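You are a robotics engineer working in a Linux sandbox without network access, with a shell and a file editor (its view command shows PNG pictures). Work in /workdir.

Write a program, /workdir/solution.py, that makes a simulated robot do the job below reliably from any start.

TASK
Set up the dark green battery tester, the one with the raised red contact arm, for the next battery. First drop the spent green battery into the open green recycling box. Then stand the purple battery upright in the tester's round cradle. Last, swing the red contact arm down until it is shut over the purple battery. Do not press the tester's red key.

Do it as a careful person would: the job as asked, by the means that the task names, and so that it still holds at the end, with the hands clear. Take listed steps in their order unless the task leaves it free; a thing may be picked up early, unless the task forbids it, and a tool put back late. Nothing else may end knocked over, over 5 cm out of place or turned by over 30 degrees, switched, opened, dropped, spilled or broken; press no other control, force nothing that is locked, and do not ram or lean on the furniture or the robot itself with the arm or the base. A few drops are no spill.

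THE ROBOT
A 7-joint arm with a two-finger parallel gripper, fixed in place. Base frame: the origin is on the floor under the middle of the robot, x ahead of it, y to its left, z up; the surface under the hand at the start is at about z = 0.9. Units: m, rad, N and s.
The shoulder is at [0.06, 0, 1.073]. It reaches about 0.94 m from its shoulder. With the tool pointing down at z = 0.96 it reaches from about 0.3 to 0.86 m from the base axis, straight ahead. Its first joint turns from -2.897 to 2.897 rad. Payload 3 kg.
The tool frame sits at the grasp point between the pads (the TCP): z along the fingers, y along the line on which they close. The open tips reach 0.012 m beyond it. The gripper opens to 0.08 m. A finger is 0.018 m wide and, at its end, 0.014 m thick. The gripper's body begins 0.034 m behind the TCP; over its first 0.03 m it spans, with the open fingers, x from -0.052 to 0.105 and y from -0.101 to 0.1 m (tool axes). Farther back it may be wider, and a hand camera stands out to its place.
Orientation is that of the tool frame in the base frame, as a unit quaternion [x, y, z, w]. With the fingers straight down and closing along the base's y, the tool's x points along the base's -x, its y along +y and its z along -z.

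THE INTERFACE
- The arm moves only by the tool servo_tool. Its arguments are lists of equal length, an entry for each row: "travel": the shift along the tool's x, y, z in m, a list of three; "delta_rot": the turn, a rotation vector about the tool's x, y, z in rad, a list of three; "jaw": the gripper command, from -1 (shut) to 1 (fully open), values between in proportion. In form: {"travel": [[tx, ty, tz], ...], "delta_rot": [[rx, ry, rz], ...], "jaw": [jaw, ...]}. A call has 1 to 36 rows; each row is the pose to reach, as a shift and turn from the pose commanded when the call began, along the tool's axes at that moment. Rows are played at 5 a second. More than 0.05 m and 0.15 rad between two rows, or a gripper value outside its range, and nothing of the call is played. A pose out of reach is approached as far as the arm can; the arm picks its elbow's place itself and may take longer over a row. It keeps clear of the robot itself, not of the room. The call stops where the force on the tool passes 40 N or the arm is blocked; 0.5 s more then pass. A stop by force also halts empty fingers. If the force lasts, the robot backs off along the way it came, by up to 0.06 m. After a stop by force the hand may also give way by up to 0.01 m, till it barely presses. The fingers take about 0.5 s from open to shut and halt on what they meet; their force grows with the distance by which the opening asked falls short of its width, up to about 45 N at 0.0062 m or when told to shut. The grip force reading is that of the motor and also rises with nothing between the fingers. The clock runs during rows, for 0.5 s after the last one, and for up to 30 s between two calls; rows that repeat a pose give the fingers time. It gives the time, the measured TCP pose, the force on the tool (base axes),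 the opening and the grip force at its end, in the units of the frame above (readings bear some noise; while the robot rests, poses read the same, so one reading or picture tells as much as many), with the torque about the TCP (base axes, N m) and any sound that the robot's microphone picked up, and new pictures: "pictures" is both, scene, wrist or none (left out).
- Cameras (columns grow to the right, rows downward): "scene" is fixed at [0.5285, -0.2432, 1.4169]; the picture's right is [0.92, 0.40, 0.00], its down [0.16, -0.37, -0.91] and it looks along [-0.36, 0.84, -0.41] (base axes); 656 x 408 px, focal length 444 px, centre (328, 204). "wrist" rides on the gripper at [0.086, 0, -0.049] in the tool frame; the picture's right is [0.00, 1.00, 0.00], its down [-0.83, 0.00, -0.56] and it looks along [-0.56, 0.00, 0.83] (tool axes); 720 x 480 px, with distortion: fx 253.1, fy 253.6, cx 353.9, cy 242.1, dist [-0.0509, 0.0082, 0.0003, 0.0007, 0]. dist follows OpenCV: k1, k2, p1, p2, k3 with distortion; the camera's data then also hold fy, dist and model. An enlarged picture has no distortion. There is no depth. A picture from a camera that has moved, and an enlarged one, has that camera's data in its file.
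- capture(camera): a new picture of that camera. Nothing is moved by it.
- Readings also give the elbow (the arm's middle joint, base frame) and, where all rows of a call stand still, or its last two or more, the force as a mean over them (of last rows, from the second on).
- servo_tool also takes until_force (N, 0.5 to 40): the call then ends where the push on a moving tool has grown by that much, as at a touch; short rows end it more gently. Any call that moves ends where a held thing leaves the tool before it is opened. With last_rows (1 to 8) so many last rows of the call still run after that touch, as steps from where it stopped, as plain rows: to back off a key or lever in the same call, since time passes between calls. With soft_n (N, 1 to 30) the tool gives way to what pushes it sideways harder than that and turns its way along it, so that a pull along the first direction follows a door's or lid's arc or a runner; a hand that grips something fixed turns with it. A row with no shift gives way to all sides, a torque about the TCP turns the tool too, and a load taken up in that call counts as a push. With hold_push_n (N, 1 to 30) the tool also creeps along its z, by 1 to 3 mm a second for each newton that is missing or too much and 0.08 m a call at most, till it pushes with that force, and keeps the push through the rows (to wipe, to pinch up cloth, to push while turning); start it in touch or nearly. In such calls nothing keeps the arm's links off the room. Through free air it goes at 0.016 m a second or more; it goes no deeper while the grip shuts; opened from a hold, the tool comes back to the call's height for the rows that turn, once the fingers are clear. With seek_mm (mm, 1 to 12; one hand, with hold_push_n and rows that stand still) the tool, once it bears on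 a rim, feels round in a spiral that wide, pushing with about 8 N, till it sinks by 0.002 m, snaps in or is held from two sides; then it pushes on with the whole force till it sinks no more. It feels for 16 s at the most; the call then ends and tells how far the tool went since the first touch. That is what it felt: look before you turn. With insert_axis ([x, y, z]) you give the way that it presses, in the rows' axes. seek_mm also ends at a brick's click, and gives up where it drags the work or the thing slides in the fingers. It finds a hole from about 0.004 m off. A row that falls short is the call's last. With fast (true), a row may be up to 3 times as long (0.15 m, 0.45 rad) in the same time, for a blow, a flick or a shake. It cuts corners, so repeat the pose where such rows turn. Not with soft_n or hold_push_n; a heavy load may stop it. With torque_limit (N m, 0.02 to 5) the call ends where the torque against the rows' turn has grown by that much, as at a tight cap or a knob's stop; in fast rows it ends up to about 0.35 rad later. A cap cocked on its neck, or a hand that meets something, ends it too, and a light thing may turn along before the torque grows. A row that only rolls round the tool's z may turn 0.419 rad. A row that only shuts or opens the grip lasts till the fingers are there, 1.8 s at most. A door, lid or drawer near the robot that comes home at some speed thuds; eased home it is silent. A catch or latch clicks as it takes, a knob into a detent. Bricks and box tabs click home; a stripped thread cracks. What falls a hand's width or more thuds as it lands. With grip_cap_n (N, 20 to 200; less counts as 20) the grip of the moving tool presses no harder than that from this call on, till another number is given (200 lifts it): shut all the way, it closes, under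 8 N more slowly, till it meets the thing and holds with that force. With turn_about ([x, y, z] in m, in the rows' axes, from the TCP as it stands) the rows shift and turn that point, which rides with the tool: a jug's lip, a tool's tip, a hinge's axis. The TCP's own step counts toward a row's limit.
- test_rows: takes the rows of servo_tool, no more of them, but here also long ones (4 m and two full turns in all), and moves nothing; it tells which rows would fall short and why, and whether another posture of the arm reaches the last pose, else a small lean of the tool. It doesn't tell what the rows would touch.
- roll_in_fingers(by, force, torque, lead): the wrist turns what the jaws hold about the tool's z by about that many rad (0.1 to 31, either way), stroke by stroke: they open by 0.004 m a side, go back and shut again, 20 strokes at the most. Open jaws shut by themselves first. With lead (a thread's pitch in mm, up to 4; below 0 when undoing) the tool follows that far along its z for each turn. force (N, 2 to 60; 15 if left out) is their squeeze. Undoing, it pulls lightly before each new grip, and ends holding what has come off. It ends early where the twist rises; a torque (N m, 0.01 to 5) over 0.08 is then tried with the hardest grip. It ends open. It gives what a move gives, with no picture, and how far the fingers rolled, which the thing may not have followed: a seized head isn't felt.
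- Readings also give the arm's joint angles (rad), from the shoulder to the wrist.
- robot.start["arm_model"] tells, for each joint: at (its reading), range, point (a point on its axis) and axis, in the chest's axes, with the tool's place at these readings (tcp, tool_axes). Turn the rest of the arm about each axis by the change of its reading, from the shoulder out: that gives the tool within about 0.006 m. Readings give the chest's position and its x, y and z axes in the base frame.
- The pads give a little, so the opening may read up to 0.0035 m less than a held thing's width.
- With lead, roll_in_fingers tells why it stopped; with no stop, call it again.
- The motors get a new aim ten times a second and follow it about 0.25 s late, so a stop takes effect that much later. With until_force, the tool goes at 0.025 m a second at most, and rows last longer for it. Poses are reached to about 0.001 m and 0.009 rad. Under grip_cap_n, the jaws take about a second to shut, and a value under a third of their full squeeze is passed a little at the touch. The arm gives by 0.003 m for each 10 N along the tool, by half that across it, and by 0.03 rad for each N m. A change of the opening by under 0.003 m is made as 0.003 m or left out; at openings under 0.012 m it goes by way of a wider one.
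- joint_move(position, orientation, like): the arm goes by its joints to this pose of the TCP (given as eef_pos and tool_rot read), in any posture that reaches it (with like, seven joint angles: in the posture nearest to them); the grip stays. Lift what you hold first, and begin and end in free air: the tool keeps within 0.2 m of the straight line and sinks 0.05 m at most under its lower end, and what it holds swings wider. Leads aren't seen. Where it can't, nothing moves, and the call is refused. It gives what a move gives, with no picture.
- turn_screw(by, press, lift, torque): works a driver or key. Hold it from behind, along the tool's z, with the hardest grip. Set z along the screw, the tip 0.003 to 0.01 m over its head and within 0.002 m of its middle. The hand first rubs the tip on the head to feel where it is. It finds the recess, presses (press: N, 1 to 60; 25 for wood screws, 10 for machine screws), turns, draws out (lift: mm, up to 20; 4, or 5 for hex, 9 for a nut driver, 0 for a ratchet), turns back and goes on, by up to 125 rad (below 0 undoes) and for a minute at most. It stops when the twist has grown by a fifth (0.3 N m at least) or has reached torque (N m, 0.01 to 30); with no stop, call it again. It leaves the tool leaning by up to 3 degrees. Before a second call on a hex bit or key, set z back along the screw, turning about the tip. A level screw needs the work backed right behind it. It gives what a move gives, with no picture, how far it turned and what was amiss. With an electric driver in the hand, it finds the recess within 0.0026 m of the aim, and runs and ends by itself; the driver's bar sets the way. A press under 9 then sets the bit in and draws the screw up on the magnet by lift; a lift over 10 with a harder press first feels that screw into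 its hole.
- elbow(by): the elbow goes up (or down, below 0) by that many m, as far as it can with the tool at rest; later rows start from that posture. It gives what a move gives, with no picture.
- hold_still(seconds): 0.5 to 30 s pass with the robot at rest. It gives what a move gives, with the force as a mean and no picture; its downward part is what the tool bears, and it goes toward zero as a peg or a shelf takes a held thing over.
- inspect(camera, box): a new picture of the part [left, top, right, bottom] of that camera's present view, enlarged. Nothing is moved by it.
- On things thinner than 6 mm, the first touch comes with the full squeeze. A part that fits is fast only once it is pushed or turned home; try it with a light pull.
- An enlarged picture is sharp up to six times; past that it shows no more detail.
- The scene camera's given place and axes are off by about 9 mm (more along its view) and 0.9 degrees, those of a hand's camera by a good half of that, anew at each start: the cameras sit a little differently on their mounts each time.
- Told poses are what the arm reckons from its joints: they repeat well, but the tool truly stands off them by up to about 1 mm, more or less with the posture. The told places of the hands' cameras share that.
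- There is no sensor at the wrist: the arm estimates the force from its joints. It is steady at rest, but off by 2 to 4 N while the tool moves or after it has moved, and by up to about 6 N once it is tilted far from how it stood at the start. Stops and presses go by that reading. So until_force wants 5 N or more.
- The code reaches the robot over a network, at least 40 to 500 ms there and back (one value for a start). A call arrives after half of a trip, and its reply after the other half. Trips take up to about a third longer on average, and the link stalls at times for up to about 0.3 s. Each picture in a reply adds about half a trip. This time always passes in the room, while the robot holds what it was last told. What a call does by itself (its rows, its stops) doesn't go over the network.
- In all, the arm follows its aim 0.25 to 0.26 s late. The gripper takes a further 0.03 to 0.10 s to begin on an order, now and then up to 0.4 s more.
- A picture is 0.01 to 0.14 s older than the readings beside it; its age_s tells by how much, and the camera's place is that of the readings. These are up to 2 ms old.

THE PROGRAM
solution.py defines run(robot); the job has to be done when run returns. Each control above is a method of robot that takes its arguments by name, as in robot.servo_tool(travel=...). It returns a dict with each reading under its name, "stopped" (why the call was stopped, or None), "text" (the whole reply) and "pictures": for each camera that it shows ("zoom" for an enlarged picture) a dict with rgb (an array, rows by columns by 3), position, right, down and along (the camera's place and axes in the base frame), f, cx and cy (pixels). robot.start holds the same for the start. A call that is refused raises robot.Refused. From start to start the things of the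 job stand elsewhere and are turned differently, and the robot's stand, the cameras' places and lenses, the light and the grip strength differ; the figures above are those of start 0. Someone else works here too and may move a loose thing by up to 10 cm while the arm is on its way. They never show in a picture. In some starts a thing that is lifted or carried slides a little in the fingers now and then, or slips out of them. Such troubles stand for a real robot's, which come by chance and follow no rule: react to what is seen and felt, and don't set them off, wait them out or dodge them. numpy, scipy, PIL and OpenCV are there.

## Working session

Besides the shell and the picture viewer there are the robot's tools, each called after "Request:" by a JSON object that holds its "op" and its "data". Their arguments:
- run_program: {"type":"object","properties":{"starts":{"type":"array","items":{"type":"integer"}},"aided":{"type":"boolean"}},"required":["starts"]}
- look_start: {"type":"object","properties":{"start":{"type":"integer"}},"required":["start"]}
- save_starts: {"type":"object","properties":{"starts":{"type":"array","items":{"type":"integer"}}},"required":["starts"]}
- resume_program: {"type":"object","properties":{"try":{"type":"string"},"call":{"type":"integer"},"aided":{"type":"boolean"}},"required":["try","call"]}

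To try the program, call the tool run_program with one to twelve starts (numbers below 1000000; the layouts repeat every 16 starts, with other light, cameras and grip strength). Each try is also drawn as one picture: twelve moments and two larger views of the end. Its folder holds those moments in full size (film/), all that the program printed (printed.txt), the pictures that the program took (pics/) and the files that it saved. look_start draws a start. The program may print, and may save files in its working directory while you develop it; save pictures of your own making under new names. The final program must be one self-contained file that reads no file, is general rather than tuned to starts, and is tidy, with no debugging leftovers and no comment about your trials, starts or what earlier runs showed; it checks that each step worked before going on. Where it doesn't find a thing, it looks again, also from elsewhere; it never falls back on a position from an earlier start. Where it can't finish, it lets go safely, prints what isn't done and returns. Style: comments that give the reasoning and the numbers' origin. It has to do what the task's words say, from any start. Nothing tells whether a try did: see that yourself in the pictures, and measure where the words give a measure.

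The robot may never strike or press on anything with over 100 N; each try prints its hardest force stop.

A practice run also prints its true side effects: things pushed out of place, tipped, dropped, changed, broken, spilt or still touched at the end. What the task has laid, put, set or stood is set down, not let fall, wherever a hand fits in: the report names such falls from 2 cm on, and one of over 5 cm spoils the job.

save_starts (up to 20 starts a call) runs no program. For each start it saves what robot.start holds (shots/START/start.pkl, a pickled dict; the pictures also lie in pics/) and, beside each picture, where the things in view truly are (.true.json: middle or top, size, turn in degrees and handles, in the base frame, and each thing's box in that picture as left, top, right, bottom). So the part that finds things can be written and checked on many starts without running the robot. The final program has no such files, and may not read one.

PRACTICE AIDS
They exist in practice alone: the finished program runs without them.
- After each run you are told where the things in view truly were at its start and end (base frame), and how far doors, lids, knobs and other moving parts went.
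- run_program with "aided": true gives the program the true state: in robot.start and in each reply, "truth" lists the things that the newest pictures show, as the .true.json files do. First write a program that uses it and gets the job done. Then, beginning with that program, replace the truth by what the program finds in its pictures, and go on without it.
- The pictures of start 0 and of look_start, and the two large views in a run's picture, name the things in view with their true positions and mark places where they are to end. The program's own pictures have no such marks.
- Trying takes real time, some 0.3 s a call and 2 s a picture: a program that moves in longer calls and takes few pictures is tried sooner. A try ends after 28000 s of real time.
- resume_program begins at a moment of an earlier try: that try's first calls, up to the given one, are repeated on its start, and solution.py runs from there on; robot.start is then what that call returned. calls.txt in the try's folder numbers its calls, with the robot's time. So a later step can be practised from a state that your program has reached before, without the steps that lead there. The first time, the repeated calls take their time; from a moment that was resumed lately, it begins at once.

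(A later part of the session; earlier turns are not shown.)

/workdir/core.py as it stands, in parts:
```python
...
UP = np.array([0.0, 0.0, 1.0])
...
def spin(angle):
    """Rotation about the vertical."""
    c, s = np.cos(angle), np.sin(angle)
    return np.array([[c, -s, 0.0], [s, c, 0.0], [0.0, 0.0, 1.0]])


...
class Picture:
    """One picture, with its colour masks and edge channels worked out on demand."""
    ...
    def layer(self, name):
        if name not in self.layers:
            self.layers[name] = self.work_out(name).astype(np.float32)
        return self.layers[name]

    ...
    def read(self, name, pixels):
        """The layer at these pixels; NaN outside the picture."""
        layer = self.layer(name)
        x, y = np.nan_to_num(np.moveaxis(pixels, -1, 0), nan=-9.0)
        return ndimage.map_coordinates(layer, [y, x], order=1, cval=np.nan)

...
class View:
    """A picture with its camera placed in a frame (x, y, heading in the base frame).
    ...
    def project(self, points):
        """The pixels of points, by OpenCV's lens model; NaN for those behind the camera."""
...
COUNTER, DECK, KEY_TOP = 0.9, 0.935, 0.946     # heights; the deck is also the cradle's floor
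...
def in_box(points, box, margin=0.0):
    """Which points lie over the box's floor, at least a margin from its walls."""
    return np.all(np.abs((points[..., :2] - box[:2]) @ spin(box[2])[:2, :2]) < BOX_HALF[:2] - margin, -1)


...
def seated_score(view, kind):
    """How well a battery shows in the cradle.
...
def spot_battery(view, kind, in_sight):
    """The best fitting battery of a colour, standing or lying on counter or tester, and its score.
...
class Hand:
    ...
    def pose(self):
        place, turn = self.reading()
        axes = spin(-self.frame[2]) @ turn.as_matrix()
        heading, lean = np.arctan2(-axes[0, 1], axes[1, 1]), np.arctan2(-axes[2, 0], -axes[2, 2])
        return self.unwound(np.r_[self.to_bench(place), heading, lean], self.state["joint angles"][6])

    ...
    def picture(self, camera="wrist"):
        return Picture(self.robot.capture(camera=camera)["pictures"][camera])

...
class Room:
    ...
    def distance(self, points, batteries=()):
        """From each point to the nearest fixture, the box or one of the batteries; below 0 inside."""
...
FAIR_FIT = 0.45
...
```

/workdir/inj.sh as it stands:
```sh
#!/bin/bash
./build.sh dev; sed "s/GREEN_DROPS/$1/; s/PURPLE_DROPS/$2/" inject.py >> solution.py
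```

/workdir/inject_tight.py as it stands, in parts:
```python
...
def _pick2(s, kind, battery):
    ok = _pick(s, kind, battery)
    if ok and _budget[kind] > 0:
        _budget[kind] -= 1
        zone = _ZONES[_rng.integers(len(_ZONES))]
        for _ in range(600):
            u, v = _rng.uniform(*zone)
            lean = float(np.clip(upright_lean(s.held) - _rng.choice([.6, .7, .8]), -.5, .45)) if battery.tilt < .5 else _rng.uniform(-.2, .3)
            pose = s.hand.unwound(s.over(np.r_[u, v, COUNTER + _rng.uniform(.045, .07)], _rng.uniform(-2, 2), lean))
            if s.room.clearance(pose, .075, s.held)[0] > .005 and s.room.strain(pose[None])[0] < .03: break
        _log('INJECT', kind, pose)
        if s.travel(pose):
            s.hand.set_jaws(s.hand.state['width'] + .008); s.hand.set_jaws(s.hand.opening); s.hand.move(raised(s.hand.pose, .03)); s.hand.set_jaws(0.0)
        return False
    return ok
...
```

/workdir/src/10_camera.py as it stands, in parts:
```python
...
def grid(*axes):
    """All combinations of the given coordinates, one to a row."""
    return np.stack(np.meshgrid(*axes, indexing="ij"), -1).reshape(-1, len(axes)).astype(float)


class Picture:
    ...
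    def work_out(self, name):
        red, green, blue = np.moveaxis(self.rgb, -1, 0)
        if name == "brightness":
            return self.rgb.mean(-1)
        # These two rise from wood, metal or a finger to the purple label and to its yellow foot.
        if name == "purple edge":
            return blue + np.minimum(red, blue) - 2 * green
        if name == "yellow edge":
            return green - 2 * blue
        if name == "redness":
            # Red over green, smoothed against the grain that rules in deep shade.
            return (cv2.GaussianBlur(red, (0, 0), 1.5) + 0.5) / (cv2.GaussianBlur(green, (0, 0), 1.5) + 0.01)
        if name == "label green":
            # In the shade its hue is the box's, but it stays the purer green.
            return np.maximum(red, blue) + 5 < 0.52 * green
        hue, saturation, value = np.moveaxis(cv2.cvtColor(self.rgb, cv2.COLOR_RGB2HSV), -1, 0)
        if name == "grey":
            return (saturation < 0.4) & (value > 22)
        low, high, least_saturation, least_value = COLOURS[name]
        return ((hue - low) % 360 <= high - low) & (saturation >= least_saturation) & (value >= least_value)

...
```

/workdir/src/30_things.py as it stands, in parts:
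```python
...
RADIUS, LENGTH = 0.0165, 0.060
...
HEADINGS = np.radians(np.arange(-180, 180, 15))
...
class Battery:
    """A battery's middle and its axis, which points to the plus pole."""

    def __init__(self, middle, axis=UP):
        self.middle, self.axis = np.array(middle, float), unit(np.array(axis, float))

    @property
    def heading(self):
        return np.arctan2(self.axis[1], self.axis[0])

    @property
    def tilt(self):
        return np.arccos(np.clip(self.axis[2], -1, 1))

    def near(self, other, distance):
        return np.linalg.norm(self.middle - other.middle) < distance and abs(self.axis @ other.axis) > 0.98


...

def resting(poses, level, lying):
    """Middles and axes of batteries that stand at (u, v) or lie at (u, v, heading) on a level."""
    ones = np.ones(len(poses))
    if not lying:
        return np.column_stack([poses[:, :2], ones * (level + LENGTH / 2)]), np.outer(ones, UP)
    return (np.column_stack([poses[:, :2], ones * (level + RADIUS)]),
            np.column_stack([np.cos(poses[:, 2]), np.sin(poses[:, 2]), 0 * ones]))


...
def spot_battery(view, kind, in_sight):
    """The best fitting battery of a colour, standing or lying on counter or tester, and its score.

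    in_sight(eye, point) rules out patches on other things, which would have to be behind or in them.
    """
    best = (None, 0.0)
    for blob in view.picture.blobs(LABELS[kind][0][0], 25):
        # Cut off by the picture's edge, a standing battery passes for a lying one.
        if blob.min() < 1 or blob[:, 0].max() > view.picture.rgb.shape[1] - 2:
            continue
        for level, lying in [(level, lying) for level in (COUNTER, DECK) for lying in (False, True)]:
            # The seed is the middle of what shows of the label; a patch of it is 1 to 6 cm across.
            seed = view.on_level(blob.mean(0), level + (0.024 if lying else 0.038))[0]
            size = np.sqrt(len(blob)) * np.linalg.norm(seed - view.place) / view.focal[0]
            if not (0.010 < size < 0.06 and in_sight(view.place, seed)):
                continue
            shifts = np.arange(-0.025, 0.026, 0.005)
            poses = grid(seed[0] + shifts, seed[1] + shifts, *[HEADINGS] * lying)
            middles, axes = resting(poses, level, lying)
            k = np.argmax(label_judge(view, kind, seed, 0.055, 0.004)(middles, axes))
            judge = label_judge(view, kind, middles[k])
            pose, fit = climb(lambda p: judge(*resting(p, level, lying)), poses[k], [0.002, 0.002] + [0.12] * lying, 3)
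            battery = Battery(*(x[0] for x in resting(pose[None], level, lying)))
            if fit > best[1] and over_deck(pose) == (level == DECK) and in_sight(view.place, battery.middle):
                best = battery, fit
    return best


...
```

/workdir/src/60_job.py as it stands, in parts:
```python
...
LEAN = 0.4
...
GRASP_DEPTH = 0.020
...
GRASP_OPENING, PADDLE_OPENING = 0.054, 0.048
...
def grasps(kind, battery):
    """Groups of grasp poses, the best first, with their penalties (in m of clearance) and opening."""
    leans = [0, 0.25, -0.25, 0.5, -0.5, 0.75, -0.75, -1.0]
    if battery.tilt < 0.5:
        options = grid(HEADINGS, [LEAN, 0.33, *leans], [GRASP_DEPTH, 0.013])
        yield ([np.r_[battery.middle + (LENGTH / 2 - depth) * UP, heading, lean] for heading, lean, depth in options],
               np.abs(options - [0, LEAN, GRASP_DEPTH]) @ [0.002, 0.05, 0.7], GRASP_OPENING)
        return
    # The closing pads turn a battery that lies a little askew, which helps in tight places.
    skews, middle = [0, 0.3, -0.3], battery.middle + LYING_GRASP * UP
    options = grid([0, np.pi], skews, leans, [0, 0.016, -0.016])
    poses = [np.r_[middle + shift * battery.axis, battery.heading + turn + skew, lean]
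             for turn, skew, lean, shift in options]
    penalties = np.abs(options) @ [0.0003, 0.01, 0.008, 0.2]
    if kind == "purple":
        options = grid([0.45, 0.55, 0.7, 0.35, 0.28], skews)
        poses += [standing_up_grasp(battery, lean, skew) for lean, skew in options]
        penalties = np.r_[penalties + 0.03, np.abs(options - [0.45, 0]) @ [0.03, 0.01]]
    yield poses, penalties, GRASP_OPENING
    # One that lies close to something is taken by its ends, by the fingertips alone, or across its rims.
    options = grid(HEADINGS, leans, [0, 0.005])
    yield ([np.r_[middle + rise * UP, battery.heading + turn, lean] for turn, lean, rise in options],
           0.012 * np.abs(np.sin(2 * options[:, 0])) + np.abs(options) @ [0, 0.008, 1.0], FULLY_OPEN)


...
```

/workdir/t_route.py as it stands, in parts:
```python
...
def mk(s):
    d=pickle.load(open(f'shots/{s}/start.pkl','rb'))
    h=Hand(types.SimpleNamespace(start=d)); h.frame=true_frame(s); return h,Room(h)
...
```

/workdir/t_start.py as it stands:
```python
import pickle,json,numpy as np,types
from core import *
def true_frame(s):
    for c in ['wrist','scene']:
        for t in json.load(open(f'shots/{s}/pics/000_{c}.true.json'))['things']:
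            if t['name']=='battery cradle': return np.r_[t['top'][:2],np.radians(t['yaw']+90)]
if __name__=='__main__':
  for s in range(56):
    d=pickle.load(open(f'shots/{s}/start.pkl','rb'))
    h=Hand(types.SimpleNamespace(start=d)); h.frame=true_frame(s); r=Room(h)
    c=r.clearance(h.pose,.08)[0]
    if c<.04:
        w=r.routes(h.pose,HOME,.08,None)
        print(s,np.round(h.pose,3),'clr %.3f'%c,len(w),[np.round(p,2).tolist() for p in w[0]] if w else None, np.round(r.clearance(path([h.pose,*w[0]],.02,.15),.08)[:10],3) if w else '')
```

```bash
cd /workdir && cat > t_g2.py <<'E'
import glob,pickle
from core import *
# all pictures taken while the green battery is outside cradle and box, with the true middle
S=[]
for run in sorted(glob.glob('runs/0[123][0-9]_start*')):
    try: P=pickle.load(open(run+'/log.pkl','rb'))
    except Exception: continue
    L=open(run+'/log.txt').read().split('\n'); end=next((i for i,l in enumerate(L) if l.startswith('>load_purple')),len(L))
    beg=next((i for i,l in enumerate(L) if l.startswith('>discard_green')),len(L))
    ks=[int(l.split('PIC ')[1].split()[0]) for l in L[beg:end] if 'PIC' in l]
    for k in ks:
        p=P[k]
        if p.get('cam')!='wrist' or not p['truth'] or p['held'] is not None or p.get('box') is None: continue
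        f=p['frame']; tb=lambda x: spin(-f[2])@(np.array(x)-[f[0],f[1],0])
        bs=[t for t in p['truth'] if t['name']=='battery']
        g=[t for t in bs if t['tilt']>20 or np.linalg.norm(tb(t['centre'])[:2])<.01]
        S.append(dict(run=run[5:],k=k,pic=p['pic'],frame=f,mount=p['mount'],box=p['box'],green=tb(g[0]['centre']) if g else None,tilt=g[0]['tilt'] if g else None,all=[tb(t['centre']) for t in bs]))
pickle.dump(S,open('greenset.pkl','wb')); print(len(S))
E
python3 t_g2.py; cat > t_g3.py <<'E'
import pickle,sys
from t_route import *
import core
S=pickle.load(open('greenset.pkl','rb')); h,room=mk(0)
def one(s):
    v=View(Picture(s['pic']),s['frame'],s['mount']); room.box=s['box']
    b,sc=spot_battery(v,'green',room.in_sight); ss=seated_score(v,'green')
    g=s['green']; vis=False
    if g is not None and not in_box(g,s['box']):
        p=v.project(g); vis=bool(np.isfinite(p).all() and 40<p[0]<680 and 40<p[1]<330 and room.distance(np.linspace(g+.02*UP,v.place,60)).min()>0)
    seated=g is not None and np.linalg.norm(g[:2])<.01
    err=min(np.linalg.norm(b.middle-x) for x in s['all']) if b else None
    return s['run'],s['k'],seated,vis,round(sc,2),round(ss,2),err and round(err*1000,1)
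if __name__=='__main__':
    from multiprocessing import Pool
    R=Pool(2).map(one,S)
    V=[r for r in R if r[3] and not r[2]]; print('visible loose',len(V),'missed',[(r[0],r[1],r[4]) for r in V if r[4]<FAIR_FIT])
    print('scores',np.percentile([r[4] for r in V],[5,10,25,50]),'err',np.percentile([r[6] for r in V if r[4]>=FAIR_FIT],[50,90,100]))
    print('false',[(r[0],r[1],r[4],r[6]) for r in R if not r[2] and r[4]>.3 and r[6]>12])
    print('seated low',sorted(r[5] for r in R if r[2] and r[3])[:8],'not seated high',sorted(r[5] for r in R if not r[2])[-5:])
E
time python3 t_g3.py; python3 - <<'E'
import pickle,numpy as np,cv2
from core import *
for run,k,pts in (('030_start3020',13,[(365,245),(385,300),(385,285),(250,150),(330,100)]),('030_start3026',13,[(356,242),(356,285),(335,300),(260,330),(200,270),(30,200),(60,300)])):
    p=Picture(pickle.load(open(f'runs/{run}/log.pkl','rb'))[k]['pic'])
    hsv=cv2.cvtColor(p.rgb,cv2.COLOR_RGB2HSV)
    print([(p.rgb[y,x].astype(int).tolist(),int(hsv[y,x,0]),round(float(hsv[y,x,1]),2)) for x,y in pts])
E
```

```text
409
visible loose 110 missed [('016_start4', 10, 0.0), ('016_start4', 11, 0.0), ('016_start4', 12, 0.0), ('016_start4', 13, 0.0), ('016_start4', 14, 0.0), ('016_start4', 15, 0.0), ('018_start14', 8, 0.0), ('018_start14', 9, 0.0), ('018_start14', 12, 0.0), ('018_start14', 13, 0.0), ('018_start15', 10, 0.34), ('018_start15', 15, 0.0), ('022_start2020', 10, 0.44), ('030_start3020', 13, 0.0), ('030_start3020', 14, 0.0), ('030_start3020', 16, 0.0), ('030_start3020', 17, 0.0), ('030_start3020', 19, 0.0), ('030_start3020', 20, 0.0), ('030_start3020', 22, 0.0), ('030_start3020', 23, 0.0), ('030_start3026', 13, 0.0), ('030_start3026', 14, 0.0)]
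scores [0.     0.     0.5025 0.64  ] err [ 1.9  17.94 20.2 ]
false [('016_start154', 14, 0.35, np.float64(31.0)), ('016_start154', 23, 0.37, np.float64(32.3)), ('016_start154', 32, 0.4, np.float64(32.6)), ('018_start15', 11, 0.56, np.float64(16.7)), ('018_start15', 12, 0.52, np.float64(18.8)), ('018_start15', 13, 0.46, np.float64(17.9)), ('018_start15', 14, 0.45, np.float64(17.3)), ('018_start15', 16, 0.55, np.float64(17.3)), ('018_start15', 17, 0.55, np.float64(18.0)), ('023_start3016', 10, 0.6, np.float64(20.2)), ('023_start3016', 11, 0.6, np.float64(20.0)), ('023_start3016', 12, 0.6, np.float64(20.0)), ('023_start3016', 13, 0.59, np.float64(20.0)), ('023_start3016', 14, 0.59, np.float64(20.0)), ('023_start3016', 15, 0.59, np.float64(20.0)), ('023_start3016', 16, 0.6, np.float64(20.0)), ('030_start3021', 8, 0.64, np.float64(15.2)), ('030_start3021', 9, 0.59, np.float64(15.2)), ('030_start3022', 8, 0.48, np.float64(17.9))]
seated low [0.62, 0.62, 0.68, 0.68, 0.69, 0.7, 0.71, 0.71] not seated high [0.0, 0.0, 0.0, 0.0, 0.0]
[([22, 62, 31], 132, 0.63), ([53, 109, 74], 142, 0.52), ([53, 109, 73], 141, 0.52), ([14, 28, 23], 157, 0.48), ([16, 30, 24], 155, 0.46)]
[([24, 71, 35], 134, 0.66), ([30, 85, 47], 138, 0.64), ([23, 68, 40], 142, 0.66), ([107, 109, 97], 68, 0.11), ([3, 7, 3], 131, 0.56), ([33, 54, 20], 97, 0.63), ([25, 44, 20], 105, 0.54)]
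real	0m31.559s
user	0m56.346s
sys	0m5.571s
```

```bash
cd /workdir && cat > t_g4.py <<'E'
import pickle,sys,cv2
from core import *
S={(s['run'],s['k']):s for s in pickle.load(open('greenset.pkl','rb'))}
want=[('016_start4',10),('016_start4',13),('018_start14',8),('018_start14',12),('018_start15',10),('018_start15',11),('022_start2020',10),('030_start3020',13),('030_start3020',14),('030_start3026',14),('023_start3016',10),('030_start3021',8)]
out=[]
for w in want:
    s=S[w]; v=View(Picture(s['pic']),s['frame'],s['mount']); p=v.picture
    r,g,b=np.moveaxis(p.rgb,-1,0); x=(np.maximum(r,b)+5)/(g+.01)
    im=(255*(s['pic']['rgb'][...,::-1]/255)**.7).astype(np.uint8); m=(im*.5).astype(np.uint8)
    m[x<.76]=(255,0,0); m[x<.68]=(255,255,0); m[x<.6]=(0,255,255); m[x<.52]=(0,0,255)
    c=v.project(s['green']).astype(int); sl=np.s_[max(c[1]-80,0):max(c[1]-80,0)+160,max(c[0]-80,0):max(c[0]-80,0)+160]
    t=np.hstack([cv2.resize(a[sl],(220,220)) for a in (im,m)]); cv2.putText(t,f"{w[0][9:]}:{w[1]} t{s['tilt']}",(3,14),0,.45,(0,255,255)); out.append(t)
cv2.imwrite('v/a.png',np.vstack([np.hstack(out[i:i+3]) for i in range(0,12,3)]))
E
python3 t_g4.py
```

```text
(no output)
```

View /workdir/v/a.png

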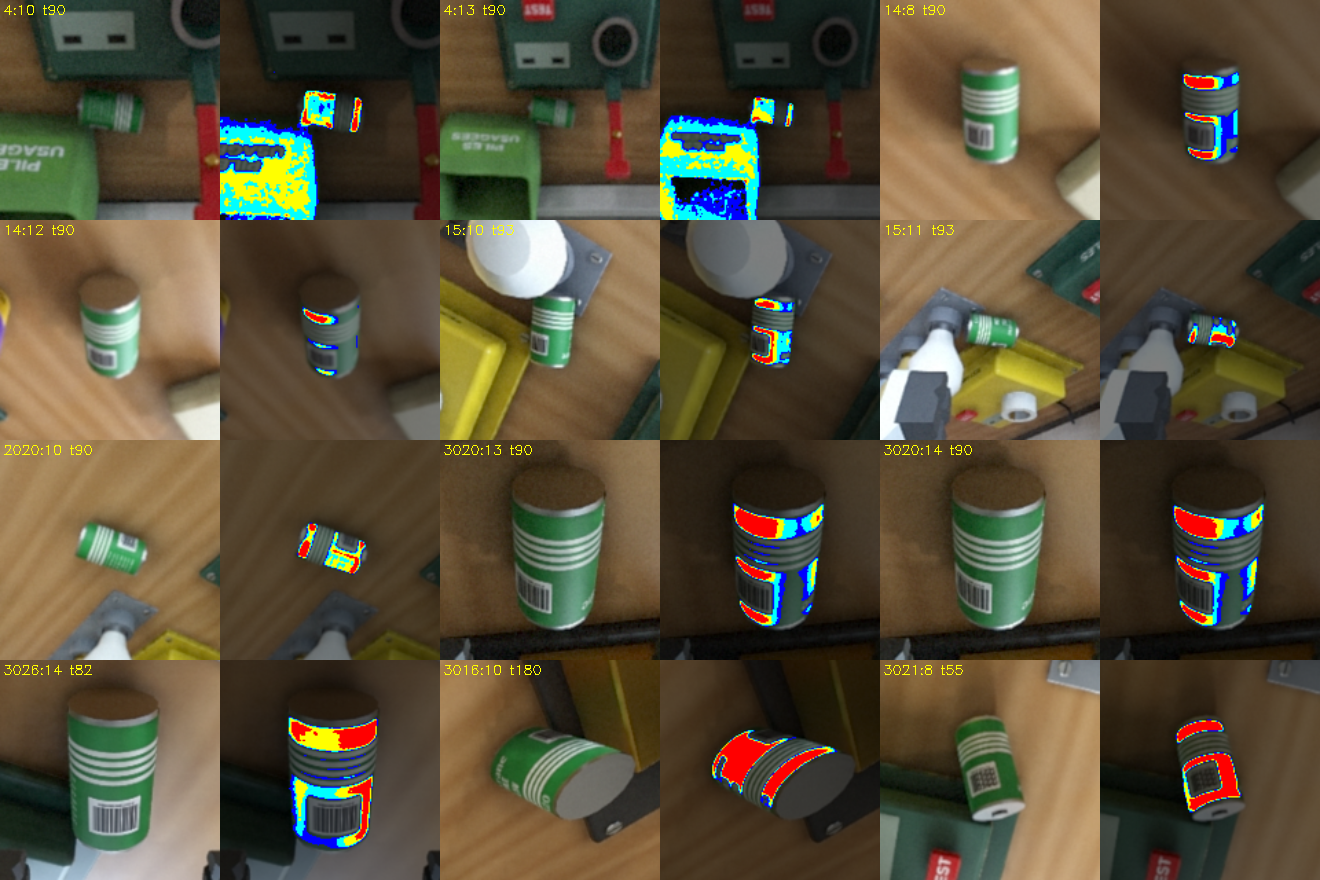

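```bash
cd /workdir && python3 - <<'E'
p='src/10_camera.py'; s=open(p).read()
s=s.replace('''            # In the shade its hue is the box's, but it stays the purer green.
            return np.maximum(red, blue) + 5 < 0.52 * green
''','''            # In the shade its hue is the box's, but it is the purer green; under a sheen it is the bluer.
            return np.maximum(red, blue) + 5 < green * np.where(blue > BLUER * red, PALE, 0.52)
''')
open(p,'w').write(s)
p='src/30_things.py'; s=open(p).read()
s=s.replace('''def resting(poses, level, lying):
    """Middles and axes of batteries that stand at (u, v) or lie at (u, v, heading) on a level."""
    ones = np.ones(len(poses))
    if not lying:
        return np.column_stack([poses[:, :2], ones * (level + LENGTH / 2)]), np.outer(ones, UP)
''','''def resting(poses, level, pole):
    """Middles and axes of batteries on a level.

    They stand at (u, v) with the plus pole up (pole 1) or down (-1), or lie at (u, v, heading) (0).
    """
    ones = np.ones(len(poses))
    if pole:
        return np.column_stack([poses[:, :2], ones * (level + LENGTH / 2)]), np.outer(ones, pole * UP)
''')
s=s.replace('''        for level, lying in [(level, lying) for level in (COUNTER, DECK) for lying in (False, True)]:
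''','''        for level, pole in grid([COUNTER, DECK], [1, 0, -1]):
            lying = int(pole == 0)
''')
s=s.replace("resting(poses, level, lying)","resting(poses, level, pole)").replace("resting(p, level, lying)","resting(p, level, pole)").replace("resting(pose[None], level, lying)","resting(pose[None], level, pole)")
open(p,'w').write(s)
p='src/60_job.py'; s=open(p).read()
s=s.replace('''    if battery.tilt < 0.5:
        options = grid(HEADINGS, [LEAN, 0.33, *leans], [GRASP_DEPTH, 0.013])
        yield ([np.r_[battery.middle + (LENGTH / 2 - depth) * UP, heading, lean] for heading, lean, depth in options],
               np.abs(options - [0, LEAN, GRASP_DEPTH]) @ [0.002, 0.05, 0.7], GRASP_OPENING)
''','''    if abs(battery.axis[2]) > 0.5:
        # The purple one, if upside down, has to be laid flat first; that takes a grasp from the side.
        best = -1.0 if kind == "purple" and battery.axis[2] < 0 else LEAN
        options = grid(HEADINGS, [LEAN, 0.33, *leans], [GRASP_DEPTH, 0.013])
        yield ([np.r_[battery.middle + (LENGTH / 2 - depth) * UP, heading, lean] for heading, lean, depth in options],
               np.abs(options - [0, best, GRASP_DEPTH]) @ [0.002, 0.05, 0.7], GRASP_OPENING)
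''')
open(p,'w').write(s)
E
./build.sh dev; grep -n "tilt" src/60_job.py
for cfg in "1.0 0.8" "1.1 0.8" "0.9 0.72" "1.05 0.74"; do set -- $cfg; echo "== $cfg"; sed "s/^import core/import core; core.BLUER=$1; core.PALE=$2/" t_g3.py > t_g3x.py; python3 t_g3x.py | sed 's/np.float64//g; s/_start/:/g' | cut -c1-700; done
```

```text
== 1.0 0.8
visible loose 110 missed []
scores [0.5935 0.677  0.75   0.805 ] err [  1.7    6.56 176.8 ]
false [('010:0', 10, 0.53, (103.4)), ('013:4', 10, 0.31, (161.0)), ('016:154', 12, 0.46, (179.8)), ('016:154', 14, 0.37, (171.7)), ('016:154', 15, 0.47, (146.8)), ('016:154', 18, 0.41, (173.3)), ('016:154', 19, 0.41, (169.3)), ('016:154', 20, 0.42, (137.0)), ('016:154', 21, 0.42, (172.3)), ('016:154', 23, 0.46, (154.6)), ('016:154', 24, 0.4, (163.1)), ('016:154', 27, 0.42, (172.6)), ('016:154', 28, 0.35, (166.6)), ('016:154', 29, 0.44, (180.6)), ('016:154', 30, 0.49, (137.7)), ('016:154', 32, 0.4, (32.6)), ('016:154', 33, 0.45, (173.8)), ('016:154', 36, 0.41, (132.4)), ('016:9', 17, 0.37, (102.3)), ('016:9', 18, 0.34, (272.6)), ('019:11', 14, 0.46, (86.1)), ('019:11', 15, 0.36, (138.2)), ('0
seated low [0.53, 0.53, 0.55, 0.56, 0.56, 0.58, 0.59, 0.6] not seated high [0.0, 0.0, 0.0, 0.0, 0.0]
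== 1.1 0.8
visible loose 110 missed [('018:14', 12, 0.37)]
scores [0.608 0.678 0.77  0.81 ] err [  1.7    7.12 176.7 ]
false [('010:0', 10, 0.46, (112.0)), ('013:4', 10, 0.31, (158.1)), ('016:154', 12, 0.42, (169.6)), ('016:154', 14, 0.46, (174.3)), ('016:154', 15, 0.57, (137.7)), ('016:154', 18, 0.41, (117.6)), ('016:154', 20, 0.39, (130.9)), ('016:154', 23, 0.37, (32.3)), ('016:154', 24, 0.46, (135.7)), ('016:154', 27, 0.34, (171.9)), ('016:154', 30, 0.47, (207.3)), ('016:154', 32, 0.4, (32.6)), ('016:154', 33, 0.46, (144.8)), ('016:154', 36, 0.4, (132.7)), ('016:9', 17, 0.32, (108.7)), ('018:14', 12, 0.37, (127.8)), ('019:11', 14, 0.44, (86.1)), ('019:11', 16, 0.38, (135.8)), ('019:11', 17, 0.39, (143.8)), ('019:11', 20, 0.36, (70.2)), ('019:154', 10, 0.33, (116.5)), ('019:154', 11, 0.35, (129.2)), ('019:
seated low [0.55, 0.58, 0.58, 0.59, 0.61, 0.63, 0.65, 0.65] not seated high [0.0, 0.0, 0.0, 0.0, 0.0]
== 0.9 0.72
visible loose 110 missed [('018:14', 12, 0.23)]
scores [0.639 0.67  0.76  0.81 ] err [ 1.7   5.76 26.4 ]
false [('013:13', 8, 0.39, (79.9)), ('013:4', 8, 0.31, (103.8)), ('013:4', 9, 0.36, (101.4)), ('013:4', 10, 0.39, (72.6)), ('016:154', 14, 0.35, (31.0)), ('016:154', 23, 0.37, (32.3)), ('016:154', 32, 0.4, (32.6)), ('019:4', 9, 0.38, (137.6)), ('019:4', 11, 0.41, (121.2)), ('019:4', 12, 0.56, (113.6)), ('019:4', 18, 0.38, (97.0)), ('030:3021', 8, 0.62, (15.2)), ('030:3021', 9, 0.58, (26.4)), ('030:3022', 8, 0.47, (21.7)), ('030:3023', 13, 0.67, (12.1)), ('030:3023', 15, 0.67, (13.3)), ('030:3023', 16, 0.67, (12.3)), ('030:3024', 13, 0.42, (212.1)), ('030:3026', 18, 0.48, (121.5))]
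seated low [0.5, 0.51, 0.64, 0.66, 0.67, 0.7, 0.7, 0.71] not seated high [0.0, 0.0, 0.0, 0.0, 0.0]
== 1.05 0.74
visible loose 110 missed [('018:14', 12, 0.0)]
scores [0.62 0.66 0.76 0.8 ] err [ 1.7   5.66 18.8 ]
false [('016:154', 14, 0.35, (31.0)), ('016:154', 23, 0.37, (32.3)), ('016:154', 32, 0.4, (32.6)), ('030:3021', 8, 0.62, (15.2)), ('030:3021', 9, 0.59, (15.1)), ('030:3022', 8, 0.47, (18.8)), ('030:3023', 13, 0.66, (12.4)), ('030:3023', 15, 0.66, (13.4)), ('030:3023', 16, 0.68, (12.4)), ('030:3024', 13, 0.43, (114.9)), ('030:3027', 9, 0.82, (12.2))]
seated low [0.7, 0.71, 0.72, 0.72, 0.73, 0.73, 0.75, 0.75] not seated high [0.0, 0.0, 0.0, 0.0, 0.0]
```

```bash
cd /workdir && for cfg in "1.05 0.70" "1.15 0.74"; do set -- $cfg; echo "== $cfg"; sed "s/^import core/import core; core.BLUER=$1; core.PALE=$2/; s/r\[4\]>.3 and r\[6\]>12/r[4]>.2 and r[6]>40/" t_g3.py > t_g3x.py; python3 t_g3x.py | sed 's/np.float64//g; s/_start/:/g' | cut -c1-500; done; cat > t_g5.py <<'E'
import pickle,core,cv2
from t_route import *
core.BLUER=1.05; core.PALE=.74
S={(s['run'],s['k']):s for s in pickle.load(open('greenset.pkl','rb'))}; h,room=mk(0); out=[]
for w in [('030_start3024',13),('019_start4',12),('016_start154',15)]:
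    s=S[w]; v=View(Picture(s['pic']),s['frame'],s['mount']); room.box=s['box']
    im=(255*(s['pic']['rgb'][...,::-1]/255)**.7).astype(np.uint8); im[v.picture.layer('label green')>0]=(0,0,255)
    b,sc=spot_battery(v,'green',room.in_sight)
    if b: cv2.circle(im,tuple(v.project(b.middle).astype(int).tolist()),25,(255,255,0),2)
    out.append(cv2.resize(im,(480,320)))
cv2.imwrite('v/a.png',np.hstack(out))
E
python3 t_g5.py
```

```text
== 1.05 0.70
visible loose 110 missed [('018:14', 12, 0.0), ('018:14', 13, 0.41)]
scores [0.62  0.679 0.74  0.805] err [ 1.8   6.01 21.7 ]
false [('013:4', 10, 0.3, (170.0)), ('016:9', 14, 0.27, (131.4)), ('019:11', 14, 0.25, (366.3)), ('019:154', 13, 0.25, (222.7)), ('019:4', 13, 0.26, (167.6)), ('030:3020', 8, 0.29, (395.3))]
seated low [0.72, 0.73, 0.74, 0.75, 0.76, 0.77, 0.77, 0.77] not seated high [0.0, 0.0, 0.0, 0.0, 0.0]
== 1.15 0.74
visible loose 110 missed [('018:14', 12, 0.0), ('018:14', 13, 0.43)]
scores [0.6345 0.678  0.7525 0.81  ] err [ 1.7  7.3 18.9]
false [('013:4', 10, 0.3, (160.8)), ('016:9', 14, 0.27, (131.2)), ('019:11', 14, 0.26, (366.4)), ('019:154', 13, 0.24, (222.6)), ('019:4', 13, 0.25, (159.8)), ('030:3020', 8, 0.3, (395.3)), ('030:3024', 13, 0.43, (116.0))]
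seated low [0.72, 0.73, 0.73, 0.75, 0.76, 0.76, 0.76, 0.77] not seated high [0.0, 0.0, 0.0, 0.0, 0.0]
```

View /workdir/v/a.png

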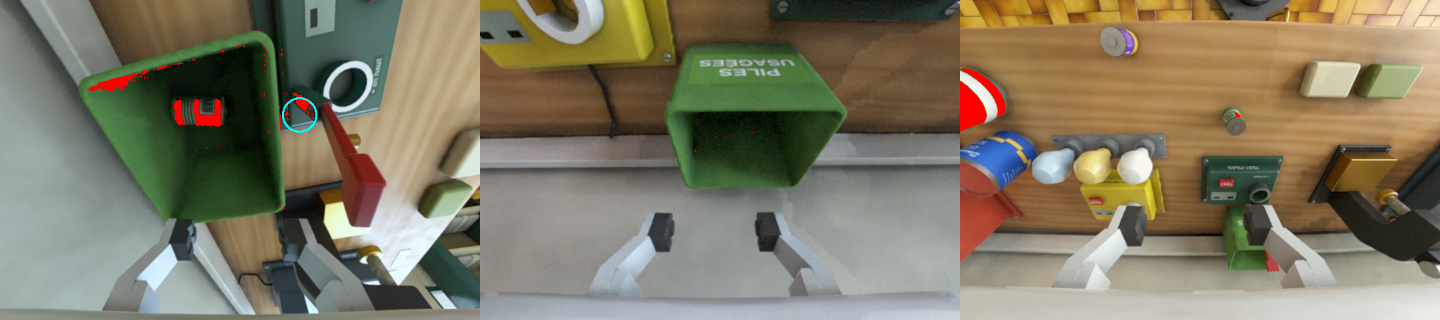

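```bash
cd /workdir && python3 - <<'E'
p='src/10_camera.py'; s=open(p).read()
s=s.replace("np.where(blue > BLUER * red, PALE, 0.52)","np.where(blue > 1.05 * red, 0.72, 0.52)")
open(p,'w').write(s)
p='src/30_things.py'; s=open(p).read()
s=s.replace('''    @property
    def tilt(self):
        return np.arccos(np.clip(self.axis[2], -1, 1))

''','')
open(p,'w').write(s)
E
grep -n "\.tilt" src/*; sed -i 's/battery.tilt < .5/battery.axis[2] > .5/g' inject_tight.py inject_old.py; ./build.sh dev; python3 t_g3.py | sed 's/np.float64//g; s/_start/:/g' | cut -c1-500; ./inj.sh 1 1; python3 -m py_compile solution.py
```

```text
visible loose 110 missed [('018:14', 12, 0.0)]
scores [0.639 0.68  0.76  0.81 ] err [ 1.7   5.78 26.6 ]
false [('016:154', 14, 0.35, (31.0)), ('016:154', 23, 0.37, (32.3)), ('016:154', 32, 0.4, (32.6)), ('030:3021', 8, 0.63, (15.2)), ('030:3021', 9, 0.59, (26.6)), ('030:3022', 8, 0.48, (18.8)), ('030:3023', 13, 0.68, (12.3)), ('030:3023', 15, 0.67, (13.3)), ('030:3023', 16, 0.68, (12.4)), ('030:3027', 9, 0.84, (12.2))]
seated low [0.72, 0.73, 0.74, 0.75, 0.76, 0.76, 0.76, 0.76] not seated high [0.0, 0.0, 0.0, 0.0, 0.0]
```

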